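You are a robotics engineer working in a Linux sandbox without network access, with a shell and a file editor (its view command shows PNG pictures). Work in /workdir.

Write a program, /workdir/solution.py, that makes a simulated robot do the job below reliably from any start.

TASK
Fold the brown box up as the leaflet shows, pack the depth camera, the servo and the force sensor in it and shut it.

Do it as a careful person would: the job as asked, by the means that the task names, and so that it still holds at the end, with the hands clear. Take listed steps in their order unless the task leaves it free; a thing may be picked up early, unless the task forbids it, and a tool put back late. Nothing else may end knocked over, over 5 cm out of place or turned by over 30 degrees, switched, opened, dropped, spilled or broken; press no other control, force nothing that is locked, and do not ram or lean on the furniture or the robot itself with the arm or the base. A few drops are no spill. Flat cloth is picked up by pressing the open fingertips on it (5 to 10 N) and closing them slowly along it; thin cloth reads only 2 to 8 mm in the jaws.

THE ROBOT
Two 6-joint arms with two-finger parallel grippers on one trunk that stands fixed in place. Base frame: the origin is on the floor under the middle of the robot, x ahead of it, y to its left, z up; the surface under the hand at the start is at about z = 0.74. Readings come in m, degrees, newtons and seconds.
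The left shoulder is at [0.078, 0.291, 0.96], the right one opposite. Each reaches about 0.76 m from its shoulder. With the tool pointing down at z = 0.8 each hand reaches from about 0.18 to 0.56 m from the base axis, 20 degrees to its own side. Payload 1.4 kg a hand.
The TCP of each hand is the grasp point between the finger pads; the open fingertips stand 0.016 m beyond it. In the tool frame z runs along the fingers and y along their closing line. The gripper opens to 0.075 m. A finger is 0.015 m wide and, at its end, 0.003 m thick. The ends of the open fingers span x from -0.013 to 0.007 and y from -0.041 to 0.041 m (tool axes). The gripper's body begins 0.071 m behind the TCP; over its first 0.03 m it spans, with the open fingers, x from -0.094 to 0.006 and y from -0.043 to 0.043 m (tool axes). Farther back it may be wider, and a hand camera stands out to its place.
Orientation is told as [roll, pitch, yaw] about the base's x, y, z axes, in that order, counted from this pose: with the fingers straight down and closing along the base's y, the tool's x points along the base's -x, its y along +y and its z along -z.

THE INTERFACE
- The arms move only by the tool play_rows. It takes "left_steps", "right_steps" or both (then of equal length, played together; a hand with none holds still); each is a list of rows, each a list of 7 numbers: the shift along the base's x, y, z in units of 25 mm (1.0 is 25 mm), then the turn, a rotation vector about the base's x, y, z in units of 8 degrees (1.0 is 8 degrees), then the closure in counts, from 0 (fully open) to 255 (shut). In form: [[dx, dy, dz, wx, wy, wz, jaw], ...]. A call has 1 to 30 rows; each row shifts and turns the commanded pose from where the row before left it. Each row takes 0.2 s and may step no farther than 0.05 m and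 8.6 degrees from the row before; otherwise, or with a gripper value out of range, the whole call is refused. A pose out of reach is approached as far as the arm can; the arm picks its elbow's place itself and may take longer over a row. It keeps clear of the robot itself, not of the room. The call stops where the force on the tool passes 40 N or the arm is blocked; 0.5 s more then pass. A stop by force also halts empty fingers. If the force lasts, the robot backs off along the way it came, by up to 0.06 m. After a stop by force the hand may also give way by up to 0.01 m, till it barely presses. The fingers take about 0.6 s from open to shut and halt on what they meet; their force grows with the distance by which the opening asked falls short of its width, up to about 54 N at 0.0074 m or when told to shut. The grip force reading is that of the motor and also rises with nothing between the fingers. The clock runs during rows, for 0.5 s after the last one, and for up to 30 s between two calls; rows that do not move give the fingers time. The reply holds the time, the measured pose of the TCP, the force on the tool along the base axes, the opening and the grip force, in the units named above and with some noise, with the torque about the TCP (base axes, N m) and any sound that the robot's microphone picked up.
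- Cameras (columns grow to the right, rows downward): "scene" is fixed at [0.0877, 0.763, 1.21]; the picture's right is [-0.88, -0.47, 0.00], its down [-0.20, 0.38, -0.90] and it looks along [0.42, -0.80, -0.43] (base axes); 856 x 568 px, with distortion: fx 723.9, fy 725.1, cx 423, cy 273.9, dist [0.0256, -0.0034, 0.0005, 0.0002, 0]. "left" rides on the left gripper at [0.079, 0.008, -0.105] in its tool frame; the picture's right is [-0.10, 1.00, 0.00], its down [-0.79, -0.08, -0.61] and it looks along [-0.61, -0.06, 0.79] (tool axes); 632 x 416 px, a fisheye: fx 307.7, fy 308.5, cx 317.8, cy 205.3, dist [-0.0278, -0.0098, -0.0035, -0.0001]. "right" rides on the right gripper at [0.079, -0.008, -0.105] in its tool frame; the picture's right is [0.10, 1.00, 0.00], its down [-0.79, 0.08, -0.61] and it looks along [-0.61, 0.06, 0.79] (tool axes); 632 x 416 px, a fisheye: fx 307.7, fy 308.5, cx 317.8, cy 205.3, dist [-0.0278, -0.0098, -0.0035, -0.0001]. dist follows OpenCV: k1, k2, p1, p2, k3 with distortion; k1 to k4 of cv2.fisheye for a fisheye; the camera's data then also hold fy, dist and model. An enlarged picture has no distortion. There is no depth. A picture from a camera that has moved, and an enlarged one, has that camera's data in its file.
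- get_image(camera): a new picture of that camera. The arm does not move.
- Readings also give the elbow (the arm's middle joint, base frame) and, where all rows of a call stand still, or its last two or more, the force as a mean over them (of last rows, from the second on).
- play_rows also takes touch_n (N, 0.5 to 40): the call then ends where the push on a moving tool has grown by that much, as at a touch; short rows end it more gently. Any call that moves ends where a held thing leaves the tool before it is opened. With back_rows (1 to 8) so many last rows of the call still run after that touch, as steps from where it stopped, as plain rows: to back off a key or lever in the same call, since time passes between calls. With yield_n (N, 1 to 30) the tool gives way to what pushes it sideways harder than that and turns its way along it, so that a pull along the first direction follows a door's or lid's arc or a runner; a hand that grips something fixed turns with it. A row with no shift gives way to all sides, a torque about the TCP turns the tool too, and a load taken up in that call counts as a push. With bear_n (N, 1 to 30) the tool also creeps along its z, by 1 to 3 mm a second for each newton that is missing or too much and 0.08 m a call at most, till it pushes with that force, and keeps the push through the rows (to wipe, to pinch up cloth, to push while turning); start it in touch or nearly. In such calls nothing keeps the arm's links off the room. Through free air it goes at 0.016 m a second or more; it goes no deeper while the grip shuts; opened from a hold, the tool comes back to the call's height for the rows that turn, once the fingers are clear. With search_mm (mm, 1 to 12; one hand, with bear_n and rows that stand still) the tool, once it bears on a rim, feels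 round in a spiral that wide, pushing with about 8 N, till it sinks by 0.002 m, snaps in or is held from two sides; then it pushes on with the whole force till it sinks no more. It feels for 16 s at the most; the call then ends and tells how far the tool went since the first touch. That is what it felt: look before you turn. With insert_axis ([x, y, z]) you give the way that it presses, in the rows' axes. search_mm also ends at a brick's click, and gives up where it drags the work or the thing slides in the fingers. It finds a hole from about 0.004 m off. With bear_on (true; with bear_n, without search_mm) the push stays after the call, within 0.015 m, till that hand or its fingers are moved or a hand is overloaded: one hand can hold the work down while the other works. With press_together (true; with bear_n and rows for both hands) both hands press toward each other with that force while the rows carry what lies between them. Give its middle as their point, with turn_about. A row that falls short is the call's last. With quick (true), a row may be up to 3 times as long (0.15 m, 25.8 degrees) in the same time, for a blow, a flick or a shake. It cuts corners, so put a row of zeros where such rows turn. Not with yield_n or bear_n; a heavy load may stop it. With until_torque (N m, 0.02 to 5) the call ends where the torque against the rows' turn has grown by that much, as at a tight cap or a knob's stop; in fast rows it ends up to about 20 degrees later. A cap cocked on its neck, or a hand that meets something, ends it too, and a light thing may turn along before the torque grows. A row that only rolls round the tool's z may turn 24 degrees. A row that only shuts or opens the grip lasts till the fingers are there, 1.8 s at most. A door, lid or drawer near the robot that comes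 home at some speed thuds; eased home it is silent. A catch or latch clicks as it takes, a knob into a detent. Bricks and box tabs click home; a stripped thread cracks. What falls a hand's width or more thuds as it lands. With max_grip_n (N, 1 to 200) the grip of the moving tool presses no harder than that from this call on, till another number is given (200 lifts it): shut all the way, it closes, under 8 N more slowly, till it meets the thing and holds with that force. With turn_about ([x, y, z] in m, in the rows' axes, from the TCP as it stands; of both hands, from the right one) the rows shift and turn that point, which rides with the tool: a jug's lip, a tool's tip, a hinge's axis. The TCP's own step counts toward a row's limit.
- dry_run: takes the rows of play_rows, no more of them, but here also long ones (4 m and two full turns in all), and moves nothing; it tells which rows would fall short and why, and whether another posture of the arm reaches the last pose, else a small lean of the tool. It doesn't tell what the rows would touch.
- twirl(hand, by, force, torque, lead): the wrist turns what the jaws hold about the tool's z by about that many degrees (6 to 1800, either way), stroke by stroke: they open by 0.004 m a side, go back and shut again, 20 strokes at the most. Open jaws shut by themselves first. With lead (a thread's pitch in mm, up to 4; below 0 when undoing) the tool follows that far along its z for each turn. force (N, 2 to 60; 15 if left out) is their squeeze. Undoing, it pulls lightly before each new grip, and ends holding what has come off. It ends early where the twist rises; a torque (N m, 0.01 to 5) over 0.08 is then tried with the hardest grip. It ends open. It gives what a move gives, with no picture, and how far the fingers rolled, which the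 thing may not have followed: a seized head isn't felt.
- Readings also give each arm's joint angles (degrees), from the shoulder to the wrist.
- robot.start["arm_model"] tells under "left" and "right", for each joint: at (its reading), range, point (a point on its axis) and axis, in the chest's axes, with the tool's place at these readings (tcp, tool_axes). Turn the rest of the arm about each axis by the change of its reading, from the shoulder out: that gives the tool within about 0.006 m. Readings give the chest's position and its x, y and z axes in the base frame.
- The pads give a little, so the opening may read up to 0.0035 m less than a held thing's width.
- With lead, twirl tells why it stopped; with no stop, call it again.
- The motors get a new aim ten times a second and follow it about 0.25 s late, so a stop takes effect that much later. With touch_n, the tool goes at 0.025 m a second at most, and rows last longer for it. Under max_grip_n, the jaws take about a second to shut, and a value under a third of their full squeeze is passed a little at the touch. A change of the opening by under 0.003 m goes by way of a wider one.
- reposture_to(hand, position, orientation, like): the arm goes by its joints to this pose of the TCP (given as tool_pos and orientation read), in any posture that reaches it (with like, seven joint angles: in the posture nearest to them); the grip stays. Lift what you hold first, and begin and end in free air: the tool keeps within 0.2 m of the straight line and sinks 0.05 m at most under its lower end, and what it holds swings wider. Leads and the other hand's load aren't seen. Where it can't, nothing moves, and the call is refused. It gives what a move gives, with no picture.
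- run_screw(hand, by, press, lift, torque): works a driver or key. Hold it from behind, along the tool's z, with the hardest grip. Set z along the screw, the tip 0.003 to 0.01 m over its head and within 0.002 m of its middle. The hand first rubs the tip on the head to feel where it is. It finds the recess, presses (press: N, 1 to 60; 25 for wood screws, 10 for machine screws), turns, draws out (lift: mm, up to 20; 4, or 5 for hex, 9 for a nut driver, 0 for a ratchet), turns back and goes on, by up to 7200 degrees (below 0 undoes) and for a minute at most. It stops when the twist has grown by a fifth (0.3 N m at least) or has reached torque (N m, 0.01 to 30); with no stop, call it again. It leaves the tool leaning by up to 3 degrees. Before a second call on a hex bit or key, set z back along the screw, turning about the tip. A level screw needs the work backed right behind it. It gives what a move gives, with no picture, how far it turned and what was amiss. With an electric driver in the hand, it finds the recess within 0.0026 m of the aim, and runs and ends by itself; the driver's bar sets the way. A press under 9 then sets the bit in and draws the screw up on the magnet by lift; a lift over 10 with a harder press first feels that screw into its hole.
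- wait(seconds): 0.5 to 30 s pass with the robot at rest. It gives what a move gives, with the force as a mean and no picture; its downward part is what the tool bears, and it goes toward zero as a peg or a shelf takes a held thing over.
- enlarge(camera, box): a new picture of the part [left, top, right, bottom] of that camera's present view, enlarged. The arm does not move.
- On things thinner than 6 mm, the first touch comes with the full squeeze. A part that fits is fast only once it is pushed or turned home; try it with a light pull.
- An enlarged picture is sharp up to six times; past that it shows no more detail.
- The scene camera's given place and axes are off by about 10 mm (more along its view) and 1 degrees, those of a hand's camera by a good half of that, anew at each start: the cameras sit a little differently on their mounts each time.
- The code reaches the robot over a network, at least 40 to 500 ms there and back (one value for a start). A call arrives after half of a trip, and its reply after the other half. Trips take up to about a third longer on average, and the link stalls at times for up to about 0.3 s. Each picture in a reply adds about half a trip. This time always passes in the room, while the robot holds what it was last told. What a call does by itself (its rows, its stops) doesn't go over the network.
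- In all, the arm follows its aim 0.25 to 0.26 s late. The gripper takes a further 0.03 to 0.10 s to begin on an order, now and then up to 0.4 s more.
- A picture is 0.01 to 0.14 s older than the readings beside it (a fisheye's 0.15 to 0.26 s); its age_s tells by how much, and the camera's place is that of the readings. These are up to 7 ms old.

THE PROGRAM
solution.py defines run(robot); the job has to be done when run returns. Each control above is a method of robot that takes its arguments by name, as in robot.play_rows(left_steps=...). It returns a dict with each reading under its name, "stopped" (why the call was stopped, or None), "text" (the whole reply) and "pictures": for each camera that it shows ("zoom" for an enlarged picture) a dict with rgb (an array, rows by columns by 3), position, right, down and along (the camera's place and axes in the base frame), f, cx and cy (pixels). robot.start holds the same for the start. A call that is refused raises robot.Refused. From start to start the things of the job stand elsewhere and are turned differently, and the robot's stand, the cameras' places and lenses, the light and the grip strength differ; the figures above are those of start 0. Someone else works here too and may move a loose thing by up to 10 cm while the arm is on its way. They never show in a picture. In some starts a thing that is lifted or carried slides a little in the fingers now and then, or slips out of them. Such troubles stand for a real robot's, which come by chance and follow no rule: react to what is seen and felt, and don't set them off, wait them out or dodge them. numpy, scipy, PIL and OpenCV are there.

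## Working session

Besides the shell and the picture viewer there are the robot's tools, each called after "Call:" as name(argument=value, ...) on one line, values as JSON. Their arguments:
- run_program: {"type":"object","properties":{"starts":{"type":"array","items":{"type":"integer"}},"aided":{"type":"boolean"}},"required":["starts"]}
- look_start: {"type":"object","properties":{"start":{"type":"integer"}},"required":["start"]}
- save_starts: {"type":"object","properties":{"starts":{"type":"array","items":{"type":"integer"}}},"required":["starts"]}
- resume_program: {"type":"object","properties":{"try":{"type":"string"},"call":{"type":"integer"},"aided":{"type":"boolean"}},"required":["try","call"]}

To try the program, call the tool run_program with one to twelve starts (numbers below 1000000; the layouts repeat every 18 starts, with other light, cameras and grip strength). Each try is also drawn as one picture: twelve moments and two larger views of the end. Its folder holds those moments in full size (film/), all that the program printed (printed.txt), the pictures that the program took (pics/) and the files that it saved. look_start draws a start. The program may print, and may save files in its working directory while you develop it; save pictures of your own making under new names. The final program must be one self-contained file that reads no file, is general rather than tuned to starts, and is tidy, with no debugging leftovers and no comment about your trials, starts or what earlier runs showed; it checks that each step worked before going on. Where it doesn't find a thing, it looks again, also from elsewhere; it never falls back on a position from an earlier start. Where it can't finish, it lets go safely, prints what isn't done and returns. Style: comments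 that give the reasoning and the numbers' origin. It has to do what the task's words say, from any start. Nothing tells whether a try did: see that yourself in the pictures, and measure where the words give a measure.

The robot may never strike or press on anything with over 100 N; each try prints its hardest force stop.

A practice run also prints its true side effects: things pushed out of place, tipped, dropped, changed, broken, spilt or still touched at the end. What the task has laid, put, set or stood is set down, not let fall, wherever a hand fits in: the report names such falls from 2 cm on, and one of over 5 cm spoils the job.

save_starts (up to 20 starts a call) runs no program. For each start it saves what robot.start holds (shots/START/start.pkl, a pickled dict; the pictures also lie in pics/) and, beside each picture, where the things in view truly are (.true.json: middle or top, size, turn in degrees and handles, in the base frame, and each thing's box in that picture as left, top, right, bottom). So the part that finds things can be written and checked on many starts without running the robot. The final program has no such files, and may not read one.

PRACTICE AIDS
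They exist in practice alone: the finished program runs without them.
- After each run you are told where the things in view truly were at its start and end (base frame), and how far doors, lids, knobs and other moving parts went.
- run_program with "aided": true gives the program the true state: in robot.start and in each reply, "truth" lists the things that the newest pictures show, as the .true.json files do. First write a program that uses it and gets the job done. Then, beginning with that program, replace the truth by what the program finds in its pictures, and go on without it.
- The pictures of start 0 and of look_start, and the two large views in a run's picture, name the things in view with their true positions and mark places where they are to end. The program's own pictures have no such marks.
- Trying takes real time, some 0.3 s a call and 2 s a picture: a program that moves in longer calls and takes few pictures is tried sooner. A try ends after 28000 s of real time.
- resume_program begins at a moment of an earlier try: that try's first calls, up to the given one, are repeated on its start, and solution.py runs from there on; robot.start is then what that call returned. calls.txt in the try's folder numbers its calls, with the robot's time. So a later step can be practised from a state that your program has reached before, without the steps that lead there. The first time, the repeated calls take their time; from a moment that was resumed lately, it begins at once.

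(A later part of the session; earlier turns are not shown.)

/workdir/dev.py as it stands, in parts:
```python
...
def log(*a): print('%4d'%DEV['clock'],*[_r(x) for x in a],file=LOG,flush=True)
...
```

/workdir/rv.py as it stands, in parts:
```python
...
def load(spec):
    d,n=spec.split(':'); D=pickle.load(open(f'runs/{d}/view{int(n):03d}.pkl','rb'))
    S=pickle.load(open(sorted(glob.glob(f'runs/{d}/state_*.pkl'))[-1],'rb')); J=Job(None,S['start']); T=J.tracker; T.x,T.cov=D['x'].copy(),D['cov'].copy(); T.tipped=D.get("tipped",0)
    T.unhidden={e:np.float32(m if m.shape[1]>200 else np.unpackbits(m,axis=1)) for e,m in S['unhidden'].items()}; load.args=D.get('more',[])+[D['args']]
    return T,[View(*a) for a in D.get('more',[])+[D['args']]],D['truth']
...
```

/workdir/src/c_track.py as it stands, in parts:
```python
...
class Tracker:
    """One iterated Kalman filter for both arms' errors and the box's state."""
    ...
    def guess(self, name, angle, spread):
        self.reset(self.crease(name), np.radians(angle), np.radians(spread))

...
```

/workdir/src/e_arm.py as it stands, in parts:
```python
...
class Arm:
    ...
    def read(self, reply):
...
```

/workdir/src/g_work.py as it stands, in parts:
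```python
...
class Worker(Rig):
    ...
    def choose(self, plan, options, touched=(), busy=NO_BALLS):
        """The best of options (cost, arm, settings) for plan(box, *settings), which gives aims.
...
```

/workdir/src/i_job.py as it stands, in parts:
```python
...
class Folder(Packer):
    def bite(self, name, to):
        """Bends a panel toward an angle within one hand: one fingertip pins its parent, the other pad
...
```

View /workdir/runs/074_start129/film.png

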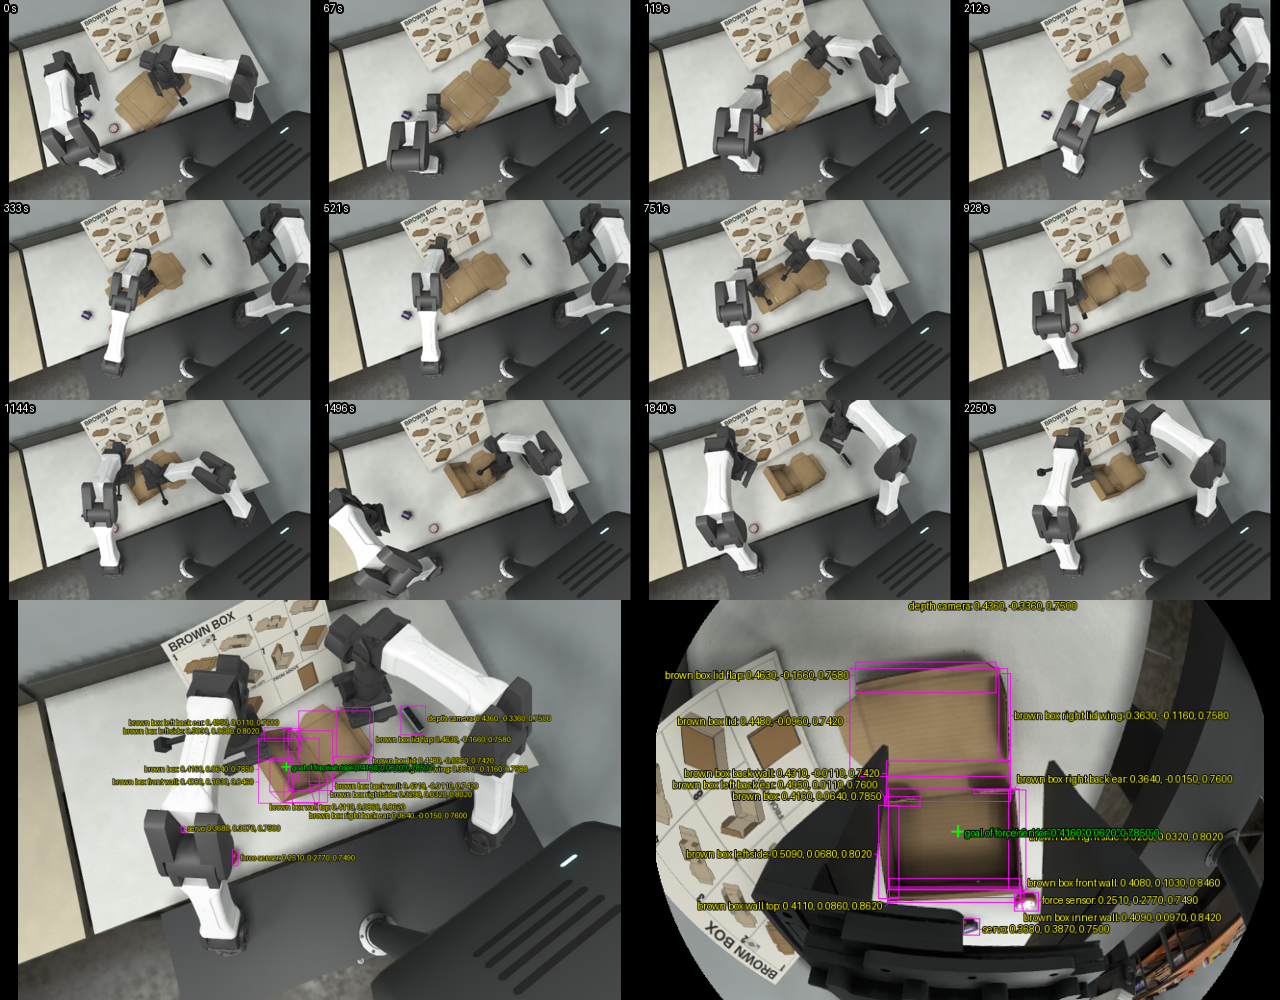

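```bash
cd /workdir && sed -n 1,75p src/b_box.py | grep -n "wing\|side\|ear\|CARD =" ; cat > t32.py <<'E'
import glob,pickle,re
rows=[]
for d in sorted(glob.glob('runs/0[67]*_start*')):
    try: L=open(d+'/log.txt').read().splitlines()
    except: continue
    sh=[i for i,l in enumerate(L) if l.split()[1:2]==['SHUT']]
    if not sh: continue
    t=int(L[sh[0]].split()[0])
    try: D=pickle.load(open(f'{d}/state_{t}.pkl','rb'))
    except Exception as e: continue
    T=D['truth']
    def a(n):
        for k,v in T.items():
            if k.endswith(n): return v
    first=[l for l in L[sh[0]:] if ' shut ' in l and 'li=' in l][:1]
    def g(v): 
        if v is None: return -1
        return [v[k] for k in v if 'angle' in k or 'turned' in k or 'deg' in k or k in('now','value')][0]
    try: rows.append((min(g(a('right lid wing')),g(a('left lid wing'))),d[5:],[g(a(n)) for n in ('right lid wing','right side','left lid wing','left side')],first[0][14:100] if first else ''))
    except Exception as e: print(a('right side')); break
for r in sorted(rows): print(*r[1:])
E
python3 t32.py | head -50
```

```text
6:CARD = 3.0
26:        'side': ('base', (91.6, 0), (1, 0), [(91.6, -66.5), (136.6, -66.5), (136.6, 66.5), (91.6, 66.5)]),
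27:        'front ear': ('side', (114.5, -65.7), (0, -1),
29:        'back ear': ('side', (114.5, 65.7), (0, 1),
31:        'wing': ('lid', (87.0, 190), (1, 0),
71:                beside = [other for other in PANELS.values() if inside(other.outline, at + 0.3 * MM * out)]
72:                if not any(other.parent is panel for other in beside):
73:                    rows.append([*at, CARD / 2 * MM, *out, 0, panel.index, panel.parent not in beside])
074_start143 [86.1, 91.7, 90.4, 88.7]  r [4 57 69] [1 -10 12] g 70.7 0 ba=91 li=42 be+=92 be-=91
072_start102 [86.4, 88.9, 87.7, 88.9]  r [4 54 60] [-2 -2 4] g 71.7 1 li=55 be-=90
070_start69 [86.5, 88.9, 90.5, 88.9]  r [-0 50 65] [-4 -3 4] g 71.1 1 li=52
072_start101 [96.2, 88.9, 86.7, 88.9]  l [1 50 66] [-2 2 4] g 70.7 0 li=51
072_start104 [89.0, 88.8, 86.7, 88.8]  r [5 58 60] [-1 -1 4] g 70.7 0 li=52 be-=90
072_start90 [88.3, 88.8, 86.7, 88.8]  r [2 51 63] [0 -0 4] g 70.7 0 ba=91 li=53 be+=90
074_start137 [90.5, 88.6, 86.7, 89.3]  l [-1 50 66] [-0 1 5] g 70.8 0 ba=91 li=51 be-=90
072_start93 [86.8, 88.9, 91.4, 88.9]  r [3 51 64] [1 -1 4] g 71.1 1 ba=91 li=52 be-=90
071_start84 [89.5, 89.0, 87.1, 89.0]  r [2 56 61] [-1 -2 4] g 71.1 0 li=52
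072_start107 [95.1, 88.9, 87.1, 88.9]  r [1 49 62] [-0 -1 5] g 70.9 0 li=55 be+=90
073_start117 [87.3, 90.7, 89.0, 88.7]  r [3 50 62] [1 -2 5] g 70.7 0 ba=91 li=55 be+=90
074_start138 [87.4, 89.9, 88.9, 88.7]  r [-2 49 68] [-2 -2 4] g 71.5 0 li=50 be+=90 be-=90
074_start140 [87.4, 90.4, 87.8, 88.7]  r [0 52 61] [-1 -2 3] g 71 0 ba=91 li=54 be+=90
074_start127 [87.6, 90.3, 96.3, 88.7]  r [1 50 63] [-0 -0 4] g 70.8 0 ba=91 li=54 be+=90
071_start75 [87.7, 88.8, 93.2, 88.8]  r [1 54 62] [0 -0 5] g 71.4 0 ba=91 li=54 be+=90
073_start110 [87.7, 90.5, 95.8, 88.7]  r [2 47 65] [-1 -2 4] g 71.6 0 ba=91 li=53 be+=90
071_start85 [87.8, 88.9, 96.4, 88.9]  r [3 52 61] [-1 -1 4] g 71 1 li=54 be+=90
072_start97 [87.8, 88.8, 88.5, 88.8]  r [-2 51 61] [-4 -3 4] g 71.3 0 li=56
073_start124 [88.0, 89.6, 92.5, 88.7]  r [4 49 61] [-1 -2 4] g 71.3 0 ba=91 li=55 be+=90
071_start74 [88.2, 88.8, 88.1, 88.8]  r [-2 48 63] [-1 -1 4] g 70.9 1 li=55
074_start131 [88.1, 90.1, 91.7, 88.7]  r [2 55 61] [1 -0 4] g 71.2 0 ba=91 li=53 be+=90
070_start54 [88.2, 88.9, 93.1, 88.9]  r [-1 51 62] [-1 -2 4] g 71.3 0 ba=91 li=54 be+=90
072_start92 [88.3, 88.9, 90.8, 88.9]  r [2 48 63] [1 -2 4] g 71.2 1 li=54
072_start98 [88.3, 88.8, 95.0, 88.8]  r [-6 47 66] [1 -1 3] g 71.1 0 ba=91 li=52 be+=90
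073_start112 [88.3, 91.0, 92.5, 88.8]  r [1 48 61] [-2 -3 2] g 71.4 0 ba=91 li=56 be+=90
074_start134 [88.3, 90.5, 89.3, 88.7]  r [0 48 63] [-4 -3 4] g 70.6 0 ba=91 li=54 be+=90
073_start115 [89.6, 89.5, 88.4, 88.8]  r [-3 51 57] [-5 -3 3] g 71 1 ba=91 li=57 be+=90
070_start64 [88.5, 88.8, 93.7, 88.8]  r [1 53 63] [0 -1 4] g 71.4 0 li=53 be+=90
071_start76 [88.5, 88.8, 93.9, 88.8]  r [1 50 61] [1 -1 4] g 71.4 1 li=55 be+=90
074_start141 [94.6, 90.7, 88.5, 88.7]  r [3 53 61] [-1 -1 4] g 71.2 0 ba=91 li=54 be-=90
068_start49 [90.2, 89.0, 88.6, 89.0]  r [4 52 62] [-0 -1 5] g 71.3 0 ba=91 li=52
068_start45 [88.7, 88.9, 93.1, 88.9]  r [1 51 64] [-2 -2 4] g 71.3 0 ba=91 li=52 be+=90
068_start40 [89.5, 88.8, 88.9, 88.8]  r [3 50 67] [0 -2 4] g 71.4 0 li=51 be+=90
070_start62 [88.9, 88.9, 96.3, 88.9]  r [-0 43 70] [-4 -3 3] g 71.3 0 ba=91 li=50 be-=90
073_start121 [90.1, 90.1, 88.9, 88.7]  r [4 51 61] [-2 -2 3] g 71.6 0 ba=91 li=55 be+=90
071_start78 [89.0, 88.8, 90.2, 88.8]  r [-1 51 62] [-1 -2 4] g 70.9 0 li=54 be+=90
074_start132 [89.0, 90.7, 90.7, 88.8]  r [2 50 59] [-0 -2 4] g 71.2 0 ba=91 li=56 be+=90
073_start108 [89.1, 90.2, 96.6, 89.0]  r [3 56 59] [-3 -2 4] g 71.6 1 ba=91 li=55 be+=90
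070_start65 [90.1, 88.9, 89.3, 88.9]  l [-1 51 59] [0 0 4] g 70.9 0 ba=91 li=56 be-=90
072_start100 [89.4, 88.8, 90.0, 88.8]  r [3 49 62] [-2 -2 5] g 70.4 0 li=55 be-=90
065_start33 [92.8, 88.9, 89.7, 88.9]  r [5 51 59] [-0 -1 5] g 71 0 ba=91 li=57 be-=90
070_start55 [89.7, 88.9, 93.2, 88.9]  r [1 53 61] [-5 -4 3] g 71.7 0 li=54 be-=90
065_start32 [93.6, 89.0, 89.8, 89.0]  r [2 55 61] [-1 -0 4] g 71 0 ba=91 li=53 be+=90
068_start52 [89.8, 88.8, 92.3, 88.8]  r [-4 49 63] [-1 -2 4] g 71.6 1 li=53
071_start77 [90.1, 88.8, 89.8, 88.8]  r [2 49 60] [-1 -1 4] g 71 0 li=56
072_start105 [92.2, 88.9, 89.8, 88.9]  r [2 49 61] [-1 -1 3] g 70.7 0 li=56
074_start128 [89.8, 91.4, 95.5, 88.8]  r [4 52 62] [-1 -1 5] g 71.1 1 ba=91 li=54 be+=90
070_start68 [89.9, 88.9, 91.2, 88.9]  r [1 50 63] [-0 -1 5] g 70.7 0 li=55 be+=90
072_start91 [92.2, 89.0, 89.9, 89.0]  r [1 50 68] [-1 -1 4] g 71.3 0 li=50
073_start113 [89.9, 90.7, 95.2, 88.8]  r [1 46 62] [-2 -2 3] g 71.2 0 ba=91 li=57
```

```bash
cd /workdir && for d in runs/07[0-4]_start*; do awk '/ SHUT/{f=1} f&&/ look /{n++; if(n==2){print; exit}}' $d/log.txt | grep -o "[0-9]*/[0-9]* \(FAIL\)\?\|li=[0-9/!]*" | head -3 | tr '\n' ' '; awk '/ SHUT/{f=1} f&&/ shut .* li=/{print $8,$9,$10; exit}' $d/log.txt; done | awk NF | paste - - - | column -t -s$'\t'; grep -n "def look\b" -A22 src/g_work.py; grep -n "def look_round" -A32 src/g_work.py; cat fake.py | tail -25
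```

```text
123:    def look(self, arm, guesses=(), views=()):
124-        """Brings the box up to date from where a hand is, or from views that it has just taken.
125-        guesses: (crease, its likely angle, give or take)."""
126-        for guess in guesses:
127-            self.tracker.guess(*guess)
128-        self.tracker.loosen()
129-        views = views or [self.view(arm)]
130-        if not self.tracker.follow(*views):
131-            self.doubt(9)
132-            if not self.tracker.follow(*views):
133-                raise Trouble('the box is not as it was expected')
134-
135-    # ---- finding room
136-
137-    def obstacles(self, touched=()):
138-        """Points on all that stands up from the table, but for what is to be touched."""
139-        box = box_points(self.box, touched)
140-        things = [thing_points(name, place) for name, place in self.things.items() if name not in touched]
141-        return np.vstack([box[box[:, 2] > TABLE + 8 * MM], self.leaflet, *things])
142-
143-    def clearances(self, arm, q, gap, points, balls):
144-        """The room (mm) that a posture leaves to points, to the table, to balls and to the trunk."""
145-        p, R = arm.pose(q)
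109:    def look_round(self):
110-        """Finds the box and the things anew, after something was not as expected."""
111-        self.park(*self.arms)
112-        views = self.overview()
113-        self.locate_box(views)
114-        self.doubt(25, self.finished)
115-        if self.angle('back') > 5 and not self.tracker.tipped:
116-            self.tracker.sweep_lid(views)
117-            self.locate_box(views)
118-            self.tracker.sweep_lid(views)
119-        if not self.tracker.follow(*views[::-1]):
120-            raise Trouble('the box does not look as it should')
121-        self.note_things(Map(self.tracker, views))
122-
123-    def look(self, arm, guesses=(), views=()):
124-        """Brings the box up to date from where a hand is, or from views that it has just taken.
125-        guesses: (crease, its likely angle, give or take)."""
126-        for guess in guesses:
127-            self.tracker.guess(*guess)
128-        self.tracker.loosen()
129-        views = views or [self.view(arm)]
130-        if not self.tracker.follow(*views):
131-            self.doubt(9)
132-            if not self.tracker.follow(*views):
133-                raise Trouble('the box is not as it was expected')
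134-
135-    # ---- finding room
136-
137-    def obstacles(self, touched=()):
138-        """Points on all that stands up from the table, but for what is to be touched."""
139-        box = box_points(self.box, touched)
140-        things = [thing_points(name, place) for name, place in self.things.items() if name not in touched]
141-        return np.vstack([box[box[:, 2] > TABLE + 8 * MM], self.leaflet, *things])
        def new(self,*a,**k):
            if pre: pre(self,*a)
            r=old(self,*a,**k); f(self,r,*a); return r
        setattr(J,name,new)
    after('choose',lambda self,r,plan,*a:W.update(to=r.settings[2]) if 'carry' in plan.__qualname__ else None)
    after('drag',lambda self,r:self.tracker.x.__setitem__(Tr.PLACE,self.place))
    after('push_ear',lambda self,r,n,to:self.tracker.guess(n,89,1))
    after('roll_over',lambda self,r:[self.tracker.guess(n,a,1) for n,a in M['LATCHED'].items()] and self.latch())
    after('latch',lambda self,r:self.tracker.fix(M['LATCHED']))
    after('raise_back',lambda self,r:W.update(left=0,right=0),lambda self:W.update({self.roles()[0].name:.008}))
    after('rock',lambda self,r:W.update(left=0,right=0),lambda self:W.update({self.roles()[0].name:.003}))
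    after('shut',lambda self,r:self.tracker.guess('lid',90,1))
    oldb=J.bite
    def bite(self,name,to):
        a=self.angle(name)
        try: oldb(self,name,to)
        except M['Trouble'] as e:
            if 'no posture' in str(e): raise
        self.tracker.guess(name,a+22 if a<40 else {'flap':60}.get(name,82 if name[0]=='side' else 90),1)
        if name=='top': self.tracker.guess('inner',0,1)
    J.bite=bite
    old=J.move; J.move=lambda self,arm,*a,**k:(W.update(F=a[-1].force),old(self,arm,*a,**k))[1]
    r=R(); t=time.time(); M['run'](r); L=open('log.txt').read().split('\n')
    print(s,'clock %d cpu %d'%(r.r['clock'],time.time()-t),'LIMIT',sum('LIMIT' in l for l in L),'TRUNK',sum('TRUNK' in l for l in L),'aside',sum('SET_AS' in l for l in L),*[l[:200] for l in L if 'TROUBLE' in l][:1],*[l[:200] for l in L if 'EXC' in l],flush=True)
for s in sys.argv[1:]: one(s)bash: column: command not found
```

```bash
cd /workdir && for d in runs/07[0-4]_start*; do awk '/ SHUT/{f=1} f&&/ look /{n++; if(n==2){print; exit}}' $d/log.txt | grep -o "FAIL\|li=[0-9/!]*" | head -3 | tr '\n' ' '; done; echo; head -32 fake.py | cut -c1-260; for d in runs/07[34]_start*; do echo ${d#runs/} $(grep " edge" $d/log.txt | cut -c6-) $(awk '/STAGE wings/{f=1} f&&/ look /{l=$0} f&&/BITE \[wing/{w=$4; if(!(w in s)){s[w]=1; getline; match(l,/\[[-0-9 ]*\]/); printf "%s %s %s | ", w, substr(l,RSTART,RLENGTH), substr($0,17)}}' $d/log.txt); done
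```

```text
li=7/ li=63/62 li=61/58 li=1/ li=63/63 FAIL li=67/64 li=63/63 li=60/59 li=60/60 li=65/64 FAIL li=65/65 li=64/64 li=64/64 FAIL FAIL li=63/64 li=62/61 li=64/64 li=63/64 li=63/64 li=61/61 li=67/66 li=63/62 li=65/65 li=65/65 li=62/62 li=62/61 li=65/64 li=62/62 li=66/66 li=61/61 li=65/65 li=65/64 li=64/64 li=67/67 li=68/68 li=65/65 li=65/65 li=65/65 li=66/66 li=65/64 li=64/63 li=63/63 li=67/67 li=61/61 li=63/64 li=61/61 li=60/59 li=63/63 li=64/64 li=44/42 
# kinematic dry test of solution.py (dev build) with stubbed vision and ideal outcomes.  fake.py START...
import sys,pickle,json,glob,os,time,numpy as np
from scipy.spatial.transform import Rotation as Rot
def layout(s):
    T={}
    for f in glob.glob(f'/workdir/shots/{s}/pics/*.true.json'):
        t=json.load(open(f))
        for x in (t if isinstance(t,list) else t['things']): T[x['name']]=x
    return T
def one(s):
    st=pickle.load(open(f'/workdir/shots/{s}/start.pkl','rb')); T=layout(s)
    os.makedirs(f'/workdir/runs/fk_{s}',exist_ok=True); os.chdir(f'/workdir/runs/fk_{s}'); M={}; exec(compile(open('/workdir/solution.py').read(),'solution.py','exec'),M)
    W=dict(hold=None); M['print']=lambda *a,**k:k and print(*a,**k)
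    class R:
        class Refused(Exception): pass
        def __init__(s): s.start=dict(st); s.r=dict(s.start,text='',stopped=None); del s.r['pictures']; s.K={n:M['Chain'](st['arm_model'][n],st['chest position']) for n in('left','right')}
        def wait(s,seconds): s.r['clock']+=seconds+.3; return s.r
        def get_image(s,camera): return dict(pictures=st['pictures'],text='',stopped=None)
        def dry_run(s,**k): return dict(text='')
        def play_rows(s,**k):
            for n in s.K:
                for r in k.get(n+'_steps',[]):
                    r=np.array(r); assert np.linalg.norm(r[:3])<=2 and np.linalg.norm(r[3:6])<=1.075 and 0<=r[6]<=255,r
                    p,O,q=W.get('c'+n) or (s.r[n+'_tool_pos'],Rot.from_euler('xyz',s.r[n+'_orientation'],degrees=True),np.radians(s.r[n+'_joint angles'])[[0,1,3,4,5,6]])
                    p=p+r[:3]*.025; O=Rot.from_rotvec(r[3:6]*8,degrees=True)*O; A=O.as_matrix()@M['DOWN']; K=s.K[n]; q1=K.solve(p,A,q); gap=max(W.get(n,0),.075*(1-r[6]/255))
                    if K.margin(q1)<0: M['log']('LIMIT',n,None if q1 is None else np.degrees(q1).round())
                    if M['off_trunk'](p,A)<-15: M['log']('TRUNK',n,M['off_trunk'](p,A))
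                    q=q if q1 is None else q1; W['c'+n]=p,O,q; tip=min((p+A@[0,k*gap/2,.016] for k in(1,-1)),key=lambda t:t[2]); F=np.zeros(3)
                    if tip[2]<.742:
                        ax,pt=K.forward(q)[2:]; Jc=np.cross(ax,tip-pt).T; C=Jc/M['Arm'].STIFFNESS@Jc.T; F[2]=(.742-tip[2])/C[2,2]
                        if gap>.005: F[:2]=-W.get('F',F*0)[:2]; F[2]-=C[2,:2]@F[:2]/C[2,2]
                        q=q+Jc.T@F/M['Arm'].STIFFNESS; p,A=K.forward(q)[:2]
073_start108 edge [100 0] 284 1] [409 66 -180] right [1 0 -18 38] [9.5 10.1 26.2] 1s | -1] [405 68 -180] right [-1 0 18 50] [2.5 8.5 17.2] 0s |
073_start110 edge [100 0] 288 1] [409 65 -181] right [1 0 -18 38] [8.5 11.7 26.9] 1s | -1] [411 64 -181] right [-1 0 18 50] [3.2 7.3 17.4] 0s |
073_start112 edge [100 0] 232 1] [413 64 -179] right [-1 0 -18 44] [8.7 7.2 22.6] 1s | -1] [412 60 -180] right [-1 0 18 50] [4.6 4.9 17.4] 0s |
073_start113 edge [100 0] 280 1] [412 64 -180] right [1 0 0 32] [10.5 15.7 23.5] 1s | -1] [414 65 -180] right [-1 10 18 50] [7.6 7.4 17.1] 1s |
073_start114 edge [100 1.7] 145.7 1] [408 67 -179] right [1 0 -18 32] [10.9 12.5 30.9] 1s | -1] [410 68 -178] right [-1 10 18 50] [10.4 2.7 17.1] 2s |
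073_start115 edge [100 1.7] 193.6 1] [412 69 -179] right [1 0 0 32] [10.5 13.9 24] 1s | -1] [424 70 -179] right [1 0 -18 38] [11.1 2.4 12.9] 1s |
073_start116 edge [71.9 69.5] 191 1] [433 126 -172] right [-1 0 -18 32] [12.9 8.5 30.3] 2s | -1] [411 70 -179] right [-1 0 18 50] [7.3 5.4 16.9] 1s |
073_start117 edge [100 0] 232 1] [407 69 181] right [1 0 -18 38] [8.4 12.2 27.1] 1s | -1] [409 67 180] right [-1 0 18 50] [3 7.5 17.4] 0s |
073_start119 edge [100 1.7] 193.6 -1] [410 -64 -0] left [-1 0 18 38] [8.4 12.6 26.8] 1s | 1] [414 -65 0] left [1 0 -18 50] [3.5 6.8 17.2] 0s |
073_start121 edge [100 1.7] 149.7 1] [414 68 180] right [1 0 -18 38] [8.4 12.1 27.1] 1s | -1] [413 72 179] right [-1 0 18 50] [3.9 6.1 17.5] 0s |
073_start124 edge [100 0] 292 1] [411 66 -179] right [1 0 -18 32] [10.9 12.6 31.1] 1s | -1] [417 65 -179] right [1 0 -18 38] [9.8 4.7 12.5] 1s |
073_start125 edge [100 -1.7] 330.2 1] [435 62 185] right [-1 0 -18 32] [10.9 12.3 31.3] 2s | -1] [415 71 181] right [-1 10 18 50] [11 6.8 17.5] 2s |
074_start127 edge [100 1.7] 185.8 1] [409 65 -180] right [1 0 -18 38] [9.7 9.7 26.9] 1s | -1] [415 62 -180] right [-1 10 18 50] [8.3 6.3 17.2] 1s |
074_start128 edge [100 -1.7] 283.1 1] [409 67 -179] right [1 0 -18 38] [9.9 9.5 26.4] 1s | -1] [419 66 -178] right [-1 10 18 50] [8.7 5.6 17] 1s |
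074_start129 edge [100 1.7] 193.7 1] [401 66 -170] right [-1 0 0 38] [10.2 8.3 26.9] 1s | -1] [415 71 -169] e OutOfReach('no posture reaches the work') [alone choose] |
074_start131 edge [100 0] 280 1] [411 68 -180] right [1 0 -18 38] [10.4 8.5 26.4] 1s | -1] [416 76 -179] right [1 0 -18 44] [11.5 5.8 8.7] 2s |
074_start132 edge [100 1.7] 145.6 1] [408 66 -180] right [1 0 0 32] [10.6 11.8 24] 1s | -1] [416 69 -179] right [1 0 -18 44] [11.1 2.2 8.5] 2s |
074_start134 edge [70.7 70.7] 183.8 1] [432 106 -166] right [-1 0 0 32] [15.5 3.7 30.6] 2s | -1] [411 79 -178] right [-1 0 18 50] [9.1 2.4 17] 1s |
074_start136 edge [100 -1.7] 282.2 1] [416 74 -180] right [-1 0 -18 44] [9.6 5.8 22.7] 1s | -1] [415 78 -177] right [-1 10 18 50] [9.3 4.5 17.2] 1s |
074_start137 edge [100 1.7] 193.6 -1] [412 -64 -1] left [-1 0 18 38] [8.4 11.9 26.9] 1s | 1] [415 -68 -1] left [1 0 -18 50] [4.5 5 17.4] 0s |
074_start138 edge [100 1.7] 231.8 1] [410 67 180] right [1 0 -18 32] [11.9 10.3 31.1] 1s | -1] [418 69 183] right [1 -10 0 32] [31.8 2.1 0.7] 5s |
074_start140 edge [100 0] 236 1] [412 64 -179] right [1 0 0 32] [10.5 15.3 23.9] 1s | -1] [413 70 -179] right [-1 10 18 50] [7.6 7.4 17.1] 1s |
074_start141 edge [100 -1.7] 282.2 1] [408 71 179] right [1 0 -18 38] [10.1 9.2 26.9] 1s | -1] [409 69 179] right [-1 0 18 50] [4.6 4.9 17.4] 0s |
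074_start143 edge [100 -1.7] 330.2 1] [430 67 185] right [-1 0 -18 32] [11.2 11.4 30.8] 1s | -1] [412 76 182] right [-1 10 18 50] [11.6 5.8 17.1] 2s |
```

```bash
cd /workdir && cat t24.py; grep -n "class Action" -A22 src/*.py | cut -d- -f3-; grep -n "def alone" -A26 src/g_work.py; grep -n "OutOfReach" src/*.py
```

```text
exec(open('off.py').read())
def load(run,t):
    D=pickle.load(open(f'runs/{run}/state_{t}.pkl','rb')); job=Job(None,D['start']); T=job.tracker
    T.x,T.cov,T.unhidden=D['x'],D['cov'],{e:np.float32(np.unpackbits(m,axis=1)) for e,m in D['unhidden'].items()}; job.__dict__.update(D['job']); T.fixed=D['fixed']; T.tipped=D.get('tipped',0); return job,D
if __name__=='__main__':
  for run,t,n in (('072_start98',2566,173),('072_start100',1626,132),('072_start93',1615,None),('072_start90',1889,None)):
    job,D=load(run,t); import re
    n=n or int(re.findall(r'%d +look (\d+)'%t,open(f'runs/{run}/log.txt').read())[-1])
    arm=job.arms[1]; arm.q=pickle.load(open(f'runs/{run}/view{n:03d}.pkl','rb'))['args'][2]; job.arms[0].q=loose_joints(job.arms[0],job.parking(job.arms[0]))
    way=job.route(arm,job.parking(arm)); P=job.obstacles(); print(run,len(way))
    for q in [arm.q]+[w[0] for w in way[:9]]:
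        p,R=arm.pose(q); print(job.box.local(p+R[:,2]*TIP).round(),(R[:,2]@job.box.R[0]).round(2),(R[:,0]@job.box.R[0]).round(2),np.round(job.clearances(arm,q,75,P,job.other_balls(arm))),round(hand_distance(p,R,75,P).min()))
src/f_plan.py:125:class Action:
    """A plan with the arm and the settings that were chosen for it."""

    def __init__(self, arm, plan, settings, postures):
        self.arm, self.plan, self.settings, self.postures = arm, plan, settings, postures

    def aims(self, box):
        return self.plan(box, *self.settings)

    def balls(self):
        middles, radii = zip(*[arm_balls(self.arm, q) for q in self.postures])
        return np.vstack(middles), np.hstack(radii)
258:    def alone(self, plan, options, touched=()):
259-        """Chooses and begins an action that needs only one hand."""
260-        action = self.choose(plan, options, touched)
261-        self.park(self.other(action.arm))
262-        return action, self.begin(action)
263-
264-    def hold_down(self, action, spots, press):
265-        """The other hand pins the box to the table at one of spots, out of the action's way."""
266-        arm, busy = self.other(action.arm), action.balls()
267-        if arm.pressing and arm.spots == spots and apart(arm_balls(arm, arm.q), busy) > 15:
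268-            return
269-        self.park(action.arm)
270-
271-        def plan(box, spot, yaw, lean):
272-            at = box.point(spot[0], [*spot[1:], CARD])
273-            aim = tip_aim(at, leaning(arm, at, yaw, lean), 0, force=-press * Z)
274-            return [aim.slack().moved(Z * 0.05), aim]
275-
276-        options = [(0.1 * lean + 0.01 * abs(yaw) + rank, arm, (spot, yaw, lean))
277-                   for rank, spot in enumerate(spots) if self.on_table(self.box.point(spot[0], [*spot[1:], 0])) > 10
278-                   for yaw in (0, 45, -45, 90, -90) for lean in (0, 15, 25)]
279-        aim = self.begin(self.choose(plan, options, [spot[0] for spot in spots], (busy[0], busy[1] + 0.008)))[1]
280-        self.bear(arm, aim)
281-        arm.pressing, arm.spots = True, spots
src/e_arm.py:8:class OutOfReach(Trouble):
src/e_arm.py:164:                raise OutOfReach(f'the {arm.name} arm cannot reach its place')
src/e_arm.py:211:            raise OutOfReach(f'the {arm.name} hand does not come to bear on the box')
src/f_plan.py:105:    raise OutOfReach(f'the {arm.name} arm cannot reach its place')
src/g_work.py:179:            raise OutOfReach('no posture reaches the work')
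src/h_carry.py:148:        except OutOfReach:
src/h_carry.py:256:            with suppress(OutOfReach):
src/h_carry.py:259:            raise OutOfReach(f'the {name} cannot be carried there')
src/i_job.py:525:                self.lost, slack = True, 15 if isinstance(trouble, OutOfReach) else 45
```

```bash
cd /workdir && cat > t33.py <<'E'
import sys
exec(open('t24.py').read().split("if __name__")[0])
class Got(Exception): pass
def test(run,t,name,angles,xs,ys,yaws):
    job,D=load(run,t)
    def alone(plan,options,touched):
        job.choose(plan,options,touched); raise Got
    job.alone=alone
    for a in angles:
      job.tracker.guess(name,a,1)
      for yaw in yaws:
        for y in ys:
            row=[]
            for x in xs:
                job.tracker.x[Tracker.PLACE]=x,y,np.radians(yaw)
                try: job.bite(name,153)
                except Got: row.append('%4.1f/%2.0f'%job.rated[:2])
                except OutOfReach: row.append('  --   ')
            print(name,a,'yaw',yaw,'y',y,*row,flush=True)
if sys.argv[1]=='w': test('074_start129',1665,('wing',-1),(0,27),(.35,.37,.39,.41),(.07,.03),(-180,-190))
else:
    t=[l.split()[0] for l in open('runs/074_start138/log.txt') if 'BITE [side -1]' in l][0]
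    test('074_start138',t,('side',-1),(0,27,60),(.35,.37,.39,.41),(.07,),(180,))
E
(python3 t33.py w > o1.txt &  python3 t33.py s > o2.txt; wait); cat o1.txt o2.txt; for d in runs/07[34]_start*; do echo ${d#runs/} near $(grep -c "BITE \[side 1" $d/log.txt) far $(grep -c "BITE \[side -1" $d/log.txt) w $(grep -c "BITE \[wing 1" $d/log.txt) $(grep -c "BITE \[wing -1" $d/log.txt) fl $(grep -c "BITE flap" $d/log.txt) top $(grep -c "BITE top" $d/log.txt) ears $(grep -c "PUSH_EAR" $d/log.txt) roll $(grep -c ROLL_OVER $d/log.txt) rb $(grep -c RAISE_BACK $d/log.txt) rock $(grep -c ROCK $d/log.txt) pack $(grep -c PACK $d/log.txt) tuck $(grep -c TUCK_FL $d/log.txt) fail $(grep -c FAIL $d/log.txt) tr $(grep -c TROUBLE $d/log.txt); done
```

```text
('wing', -1) 0 yaw -180 y 0.07  3.0/18  3.0/14  3.9/11  7.6/ 5
('wing', -1) 0 yaw -180 y 0.03  3.0/22  3.0/18  3.0/14  4.6/10
('wing', -1) 0 yaw -190 y 0.07  3.0/25  3.0/21  3.0/18  3.0/13
('wing', -1) 0 yaw -190 y 0.03  3.0/28  3.0/25  3.0/21  3.0/17
('wing', -1) 27 yaw -180 y 0.07  3.0/21  3.0/17  3.0/13  4.9/ 9
('wing', -1) 27 yaw -180 y 0.03  3.0/24  3.0/21  3.0/17  3.0/12
('wing', -1) 27 yaw -190 y 0.07  3.0/27  3.0/24  3.0/20  3.0/16
('wing', -1) 27 yaw -190 y 0.03  3.0/30  3.0/27  3.0/23  3.0/20
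('side', -1) 0 yaw 180 y 0.07  3.0/14  3.9/15  4.8/11  4.5/11
('side', -1) 27 yaw 180 y 0.07  3.0/17  3.0/12  3.9/14  4.6/11
('side', -1) 60 yaw 180 y 0.07  3.0/21  3.0/18  3.0/14  3.9/16
073_start108 near 5 far 3 w 4 3 fl 3 top 1 ears 4 roll 1 rb 1 rock 2 pack 4 tuck 1 fail 0 tr 0
073_start110 near 5 far 4 w 4 4 fl 3 top 1 ears 4 roll 1 rb 1 rock 3 pack 3 tuck 1 fail 5 tr 2
073_start112 near 4 far 3 w 4 3 fl 3 top 2 ears 4 roll 1 rb 1 rock 2 pack 3 tuck 1 fail 1 tr 0
073_start113 near 5 far 3 w 4 3 fl 3 top 1 ears 5 roll 1 rb 1 rock 3 pack 3 tuck 1 fail 5 tr 1
073_start114 near 5 far 3 w 4 3 fl 3 top 1 ears 5 roll 1 rb 1 rock 3 pack 4 tuck 1 fail 11 tr 2
073_start115 near 4 far 3 w 4 3 fl 2 top 1 ears 4 roll 1 rb 1 rock 2 pack 3 tuck 1 fail 1 tr 0
073_start116 near 5 far 3 w 4 14 fl 2 top 1 ears 4 roll 1 rb 1 rock 2 pack 0 tuck 0 fail 25 tr 12
073_start117 near 5 far 8 w 4 3 fl 3 top 1 ears 5 roll 1 rb 1 rock 2 pack 3 tuck 1 fail 2 tr 0
073_start119 near 3 far 5 w 3 4 fl 3 top 1 ears 4 roll 1 rb 1 rock 2 pack 10 tuck 0 fail 4 tr 2
073_start121 near 6 far 8 w 6 3 fl 2 top 1 ears 5 roll 1 rb 1 rock 2 pack 4 tuck 1 fail 3 tr 0
073_start124 near 5 far 3 w 4 3 fl 2 top 1 ears 4 roll 1 rb 1 rock 2 pack 3 tuck 1 fail 4 tr 1
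073_start125 near 5 far 3 w 5 6 fl 3 top 1 ears 4 roll 1 rb 1 rock 3 pack 3 tuck 1 fail 11 tr 4
074_start127 near 6 far 11 w 3 3 fl 3 top 1 ears 4 roll 1 rb 1 rock 2 pack 3 tuck 1 fail 3 tr 0
074_start128 near 7 far 5 w 4 3 fl 3 top 1 ears 5 roll 1 rb 1 rock 2 pack 5 tuck 1 fail 2 tr 0
074_start129 near 5 far 4 w 4 14 fl 3 top 2 ears 4 roll 1 rb 1 rock 2 pack 0 tuck 0 fail 0 tr 15
074_start131 near 6 far 3 w 5 3 fl 2 top 1 ears 5 roll 1 rb 1 rock 3 pack 3 tuck 1 fail 1 tr 0
074_start132 near 4 far 5 w 4 4 fl 2 top 3 ears 4 roll 1 rb 1 rock 2 pack 3 tuck 1 fail 1 tr 0
074_start134 near 5 far 5 w 4 3 fl 3 top 1 ears 4 roll 1 rb 1 rock 3 pack 4 tuck 1 fail 0 tr 0
074_start136 near 4 far 3 w 5 3 fl 3 top 1 ears 4 roll 1 rb 1 rock 2 pack 3 tuck 1 fail 0 tr 0
074_start137 near 3 far 6 w 3 4 fl 3 top 2 ears 4 roll 1 rb 1 rock 2 pack 4 tuck 1 fail 0 tr 1
074_start138 near 5 far 3 w 4 6 fl 2 top 1 ears 5 roll 1 rb 1 rock 2 pack 3 tuck 1 fail 1 tr 0
074_start140 near 5 far 4 w 4 7 fl 3 top 2 ears 4 roll 1 rb 1 rock 2 pack 3 tuck 1 fail 1 tr 0
074_start141 near 8 far 4 w 4 3 fl 2 top 1 ears 5 roll 1 rb 1 rock 2 pack 3 tuck 1 fail 1 tr 0
074_start143 near 7 far 3 w 4 3 fl 3 top 1 ears 5 roll 1 rb 1 rock 3 pack 3 tuck 6 fail 20 tr 3
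```

```bash
cd /workdir && for s in 127 141 140 128; do echo == $s; awk '/ BITE /{b=$3" "$4} /use bite/{u=$4" "$5" "$6" "$7" "$8} /STOP|stop/{st=st"*"} / look .*,/&&b{n=split($0,a," "); o=""; for(i=1;i<=n;i++) if(a[i]~/^(s[+-]|w[+-]|fl)=/) o=o" "a[i]; match($0,/\[[-0-9 ]*\]/); print $1,b,u,substr($0,RSTART,RLENGTH),o,st; b="";st=""}' runs/074_start$s/log.txt | grep -v "top\|flap" | awk -v s=$s '(s==140&&/wing -1/)||(s!=140&&/side/)'; done; for s in 128 134 137; do echo == $s; awk '/STAGE contents/{f=1} /STAGE lid/{f=0} f' runs/074_start$s/log.txt | grep "PACK\|use\|thing\|TROU\|STOP\|stop\|thud\|jaws\|carry [lr]" | cut -c1-130; done
```

```text
== 127
226 [side 1] left [-1 0 45 38] [406 70 -179]  s+=-0/0 *
269 [side 1] left [-1 0 45 38] [408 71 -179]  s+=18/18 
317 [side 1] left [-1 0 45 38] [412 71 -179]  s+=37/37 
357 [side 1] left [-1 0 45 38] [414 72 -178]  s+=56/56 
411 [side 1] left [-1 0 0 29] [413 70 -178]  s+=74/80! 
464 [side 1] left [-1 0 0 29] [410 70 -178]  s+=84/84 
504 [side -1] left [-1 0 -45 50] [404 69 -177]  s-=-1/0 *
541 [side -1] left [-1 0 -45 50] [401 68 -176]  s-=-1/0 
570 [side -1] left [-1 0 -45 50] [399 66 -175]  s-=-1/0 
601 [side -1] left [-1 0 -45 50] [395 65 -174]  s-=-0/0 
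634 [side -1] left [-1 0 -45 50] [393 65 -173]  s-=-0/0 
668 [side -1] left [1 0 -45 50] [391 63 -172]  s-=0/0 
699 [side -1] left [1 0 -45 50] [385 61 -171]  s-=1/0 *
725 [side -1] left [1 0 -45 50] [379 59 -171]  s-=1/0 
816 [side -1] left [-1 0 -45 50] [402 70 -175]  s-=30/28 
876 [side -1] left [1 10 -45 50] [405 69 -177]  s-=79/79 
926 [side -1] left [1 0 -45 29] [404 69 -176]  s-=83/83 
== 141
179 [side 1] left [-1 0 0 32] [425 75 176]  s+=2/1 *
214 [side 1] left [-1 0 0 32] [431 74 176]  s+=0/0 *
265 [side 1] left [-1 0 0 32] [437 72 176]  s+=16/15 
324 [side 1] left [-1 0 45 32] [439 70 176]  s+=24/24 
384 [side 1] left [-1 0 45 32] [446 68 176]  s+=38/38 
430 [side 1] left [-1 0 45 32] [447 69 177]  s+=55/56 
488 [side 1] left [-1 10 0 29] [445 68 177]  s+=81/81 
549 [side 1] left [-1 10 45 29] [445 68 177]  s+=81/81 
639 [side -1] left [-1 0 -45 50] [410 69 181]  s-=-0/0 
694 [side -1] left [-1 0 -45 50] [406 64 184]  s-=22/22 
755 [side -1] left [1 10 -45 50] [414 63 182]  s-=79/78 
810 [side -1] left [1 0 -45 29] [413 63 182]  s-=83/83 
== 140
1575 [wing -1] right [-1 10 18 50] [414 72 -179]  w-=-1/0 
1603 [wing -1] right [-1 10 18 50] [414 73 -180]  w-=-1/0 
1630 [wing -1] right [-1 10 18 50] [415 74 -181]  w-=-1/0 
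1673 [wing -1] right [-1 0 18 50] [411 78 -183]  w-=13/14 *
1721 [wing -1] right [-1 0 18 50] [411 78 -183]  w-=39/39 
1757 [wing -1] right [-1 0 18 50] [405 79 -183]  w-=53/53 
1806 [wing -1] right [-1 0 0 29] [405 79 -183]  w-=87/88 
== 128
149 [side 1] left [-1 0 0 32] [418 73 -180]  s+=1/1 *
191 [side 1] left [-1 0 0 32] [420 73 -179]  s+=16/14 
242 [side 1] left [-1 0 0 32] [422 72 -179]  s+=23/22 
296 [side 1] left [-1 0 0 32] [426 73 -179]  s+=37/37 
333 [side 1] left [-1 0 0 32] [426 73 -178]  s+=55/55 
383 [side 1] left [-1 0 45 29] [427 72 -179]  s+=77/79 
435 [side 1] left [-1 0 45 29] [425 72 -178]  s+=79/84! 
471 [side -1] left [-1 0 -45 50] [425 69 -177]  s+=77/83! s-=2/2 
510 [side -1] left [-1 0 -45 50] [423 63 -174]  s+=77/83! s-=15/16 *
559 [side -1] left [-1 0 -45 50] [431 52 -170]  s+=77/83! s-=45/45 
655 [side -1] left [1 0 -45 29] [408 69 -179]  s-=79/81 
705 [side -1] left [1 0 -45 29] [406 68 -179]  s+=79/83! s-=82/83 
== 128
1888 PACK depth camera
1888   use carry right [0 15 f 26] [2.2 14.7 18.5] 0s
1898   thing 146 depth camera 0.67 [456 -438 68] [2 4 -1]
1908    . carry r [-30 513 6] [-1 -1 2] g 52 0 
1911    . carry r [-30 512 4] [1 -1 0] g 0.1 32 
1912    . carry r [-30 512 4] [-2 0 0] g 10.8 0 
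1914    . carry r [-33 515 92] [0 -0 -2] g 74.7 0 
1915   thing 147 depth camera 0.66 [387 -459 64] [12 -21 -3]
1915 PACK depth camera
1915   use carry right [0 15 f 26] [2.2 14.7 18.5] 0s
1919   thing 148 depth camera 0.68 [375 -437 56] [-0 1 -11]
1919 PACK depth camera
1919   use carry right [0 15 f 26] [2.2 14.7 18.5] 0s
1922   thing 149 depth camera 0.68 [377 -433 64] [2 5 -3]
1933    . carry r [52 505 7] [0 -1 2] g 51.8 0 
1935    . carry r [51 505 6] [-0 -0 2] g 25.4 28 
1945    . carry r [-3 33 71] [-5 -5 -1] g 25.4 28 
1952    . carry r [1 37 10] [-0 0 3] g 25.4 29 
1953    . carry r [0 36 10] [1 0 2] g 36.5 0 
1955    . carry r [-1 36 97] [1 0 -2] g 75.1 0 
1956   thing 151 depth camera 0.92 [406 37 4] [-0 -3 1]
1956 PACK servo
1956   use carry left [0 0 f 26] [0 28.4 12.7] 0s
1967   thing 152 servo 0.88 [420 320 44] [-4 -3 1]
1977    . carry l [-12 -246 7] [-0 0 2] g 67.7 0 
1978    . carry l [-15 -247 6] [-2 0 1] g 41 28 
1984    . carry l [38 -19 69] [-4 4 0] g 41 28 
1991    . carry l [42 -16 9] [1 -1 2] g 41 28 
1992    . carry l [42 -15 8] [-2 2 1] g 52 0 
1994    . carry l [38 -19 94] [0 -2 -3] g 74.8 0 
1995   thing 154 servo 0.89 [375 86 88] [4 -4 -1]
1995 PACK force sensor
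1995   use carry left [90 0 f 26] [1 10.9 9.8] 1s
2008   thing 155 force sensor 0.98 [552 270 0] [-1 -4 71]
2014    . carry l [-139 -194 7] [-1 0 3] g 74.8 0 
2016    . carry l [-142 -194 5] [-2 -0 1] g 46.9 27 
2026    . carry l [-39 -20 68] [7 -4 -2] g 46.9 27 
2035    . carry l [-39 -13 12] [-0 0 2] g 46.9 28 
2036    . carry l [-39 -14 11] [1 -0 1] g 58 0 
2038    . carry l [-44 -15 99] [1 -2 -2] g 74.8 0 
2039   thing 157 force sensor 0.98 [451 86 0] [-2 -6 70]
== 134
1940 PACK depth camera
1940   use carry right [180 40 f 26] [6 15.7 10.2] 1s
1952   thing 152 depth camera 0.94 [640 -314 136] [-1 3 1]
1968    . carry r [-220 399 16] [-9 -1 2] g 56.6 2 
1970    . carry r [-219 399 14] [-2 -0 1] g 24.8 28 
1982    . carry r [4 42 69] [4 5 -1] g 24.8 27 
1989    . carry r [-1 33 17] [-0 -0 3] g 24.8 27 
1990    . carry r [-1 33 16] [-2 -3 2] g 35.8 0 
1992    . carry r [-2 33 107] [1 -0 -2] g 74.6 0 
1994   thing 154 depth camera 0.92 [418 44 4] [6 1 2]
1994 PACK servo
1994   use carry left [180 0 f 26] [0 17.5 11.2] 0s
2006   thing 155 servo 0.89 [417 360 136] [-3 1 1]
2013    . carry l [-13 -283 7] [-0 -0 2] g 67.6 0 
2015    . carry l [-14 -283 7] [0 -0 2] g 37.3 29 
2020    . carry l [-43 -13 70] [-6 3 -1] g 37.3 29 
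2025    . carry l [-40 -13 10] [-1 -0 2] g 37.3 29 
2026    . carry l [-39 -12 10] [-1 0 0] g 48.2 0 
2029    . carry l [-44 -12 96] [2 -0 -2] g 74.8 0 
2030   thing 157 servo 0.88 [450 89 92] [-2 1 2]
2030 PACK force sensor
2030   use carry left [270 0 f 26] [0.2 27.1 9.9] 1s
2036   thing 158 force sensor 0.99 [276 320 0] [2 1 82]
2041    . carry l [130 -247 7] [-0 0 2] g 74.8 0 
2043    . carry l [127 -246 5] [-0 0 1] g 46.5 28 
2045 TEXT stopped in row 8 (left hand): the held thing left the tool; the commanded pose is now the measured one []
2045    . carry l [102 -191 26] [3 -1 -2] g 17 0 
2046    . carry l [102 -191 26] [1 -1 -0] g 27.8 0 
2048    . carry l [98 -190 115] [0 -1 -2] g 75 0 
2049   thing 159 force sensor 0.98 [280 319 0] [1 0 79]
2049 PACK force sensor
2049   use carry left [270 0 f 26] [0.3 28.1 9.8] 1s
2053   thing 160 force sensor 0.98 [280 319 0] [1 0 79]
2060    . carry l [126 -246 6] [0 0 2] g 75 0 
2062    . carry l [125 -246 4] [-0 0 1] g 46.5 29 
2066    . carry l [35 -13 71] [-3 2 0] g 46.5 29 
2073    . carry l [40 -15 8] [-0 0 1] g 46.5 29 
2074    . carry l [40 -15 7] [-1 1 2] g 57.3 0 
2076    . carry l [38 -12 95] [0 -0 -2] g 74.5 0 
2077   thing 162 force sensor 0.99 [370 88 0] [0 -1 77]
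== 137
1641 PACK depth camera
1641   use carry right [180 15 f 26] [2.2 25.7 18.2] 0s
1648   thing 139 depth camera 0.94 [300 -350 132] [5 4 2]
1653    . carry r [-112 -279 7] [-0 2 1] g 51.9 0 
1655    . carry r [-111 -279 6] [-0 1 1] g 25.8 28 
1661    . carry r [-2 34 30] [-4 -3 0] g 25.5 29 
1666    . carry r [-3 32 10] [-0 -1 5] g 25.5 29 
1667    . carry r [-2 31 10] [-1 -1 -0] g 36.2 0 
1669    . carry r [-2 33 97] [0 -0 -2] g 74.6 0 
1670   thing 141 depth camera 0.92 [410 -38 176] [4 7 -3]
1670 PACK servo
1670   use carry left [0 15 f 26] [2.2 15.4 10.5] 0s
1681   thing 142 servo 0.83 [278 256 32] [-4 -3 1]
1689    . carry l [-136 327 17] [1 -2 -0] g 69.2 0 
1691    . carry l [-145 316 75] [0 1 -1] g 69.2 0 
1691 TROUBLE pack Trouble('the fingers met something on their way to the servo') [carry]
1714   thing 150 depth camera 0.77 [408 -40 176] [2 5 -3]
1714   thing 150 servo 0.67 [284 260 28] [2 1 -3]
1714   thing 150 force sensor 0.88 [448 332 0] [-2 3 -85]
1714 PACK servo
1714   use carry left [15 15 f 26] [8.2 15.1 10.1] 1s
1735   thing 151 servo 0.84 [278 256 32] [-4 -3 1]
1744    . carry l [-138 328 8] [-0 -1 3] g 68.3 0 
1747    . carry l [-136 329 7] [-2 -0 1] g 36.1 27 
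1755    . carry l [-37 -14 45] [-6 7 -0] g 36.1 27 
1761    . carry l [-41 -12 11] [-1 3 2] g 36 27 
1762    . carry l [-40 -13 11] [-2 3 2] g 46.8 0 
1764    . carry l [-39 -16 97] [1 -1 -2] g 74.7 0 
1765   thing 153 servo 0.84 [367 -98 88] [-2 5 2]
1765 PACK force sensor
1765   use carry left [330 30 f 26] [4.6 15.7 9.9] 7s
1782   thing 154 force sensor 0.94 [444 336 0] [-6 7 -85]
1791    . carry l [36 404 11] [-4 -1 2] g 74.7 0 
1793    . carry l [37 405 10] [-3 -0 2] g 47 26 
1803    . carry l [34 -17 66] [5 -6 -2] g 47 27 
1809    . carry l [42 -23 16] [0 -0 2] g 47 27 
1810    . carry l [43 -23 16] [2 -1 1] g 57.7 0 
1812    . carry l [45 -25 102] [0 -1 -2] g 74.7 0 
1813   thing 156 force sensor 0.96 [454 -95 0] [5 3 -40]
```

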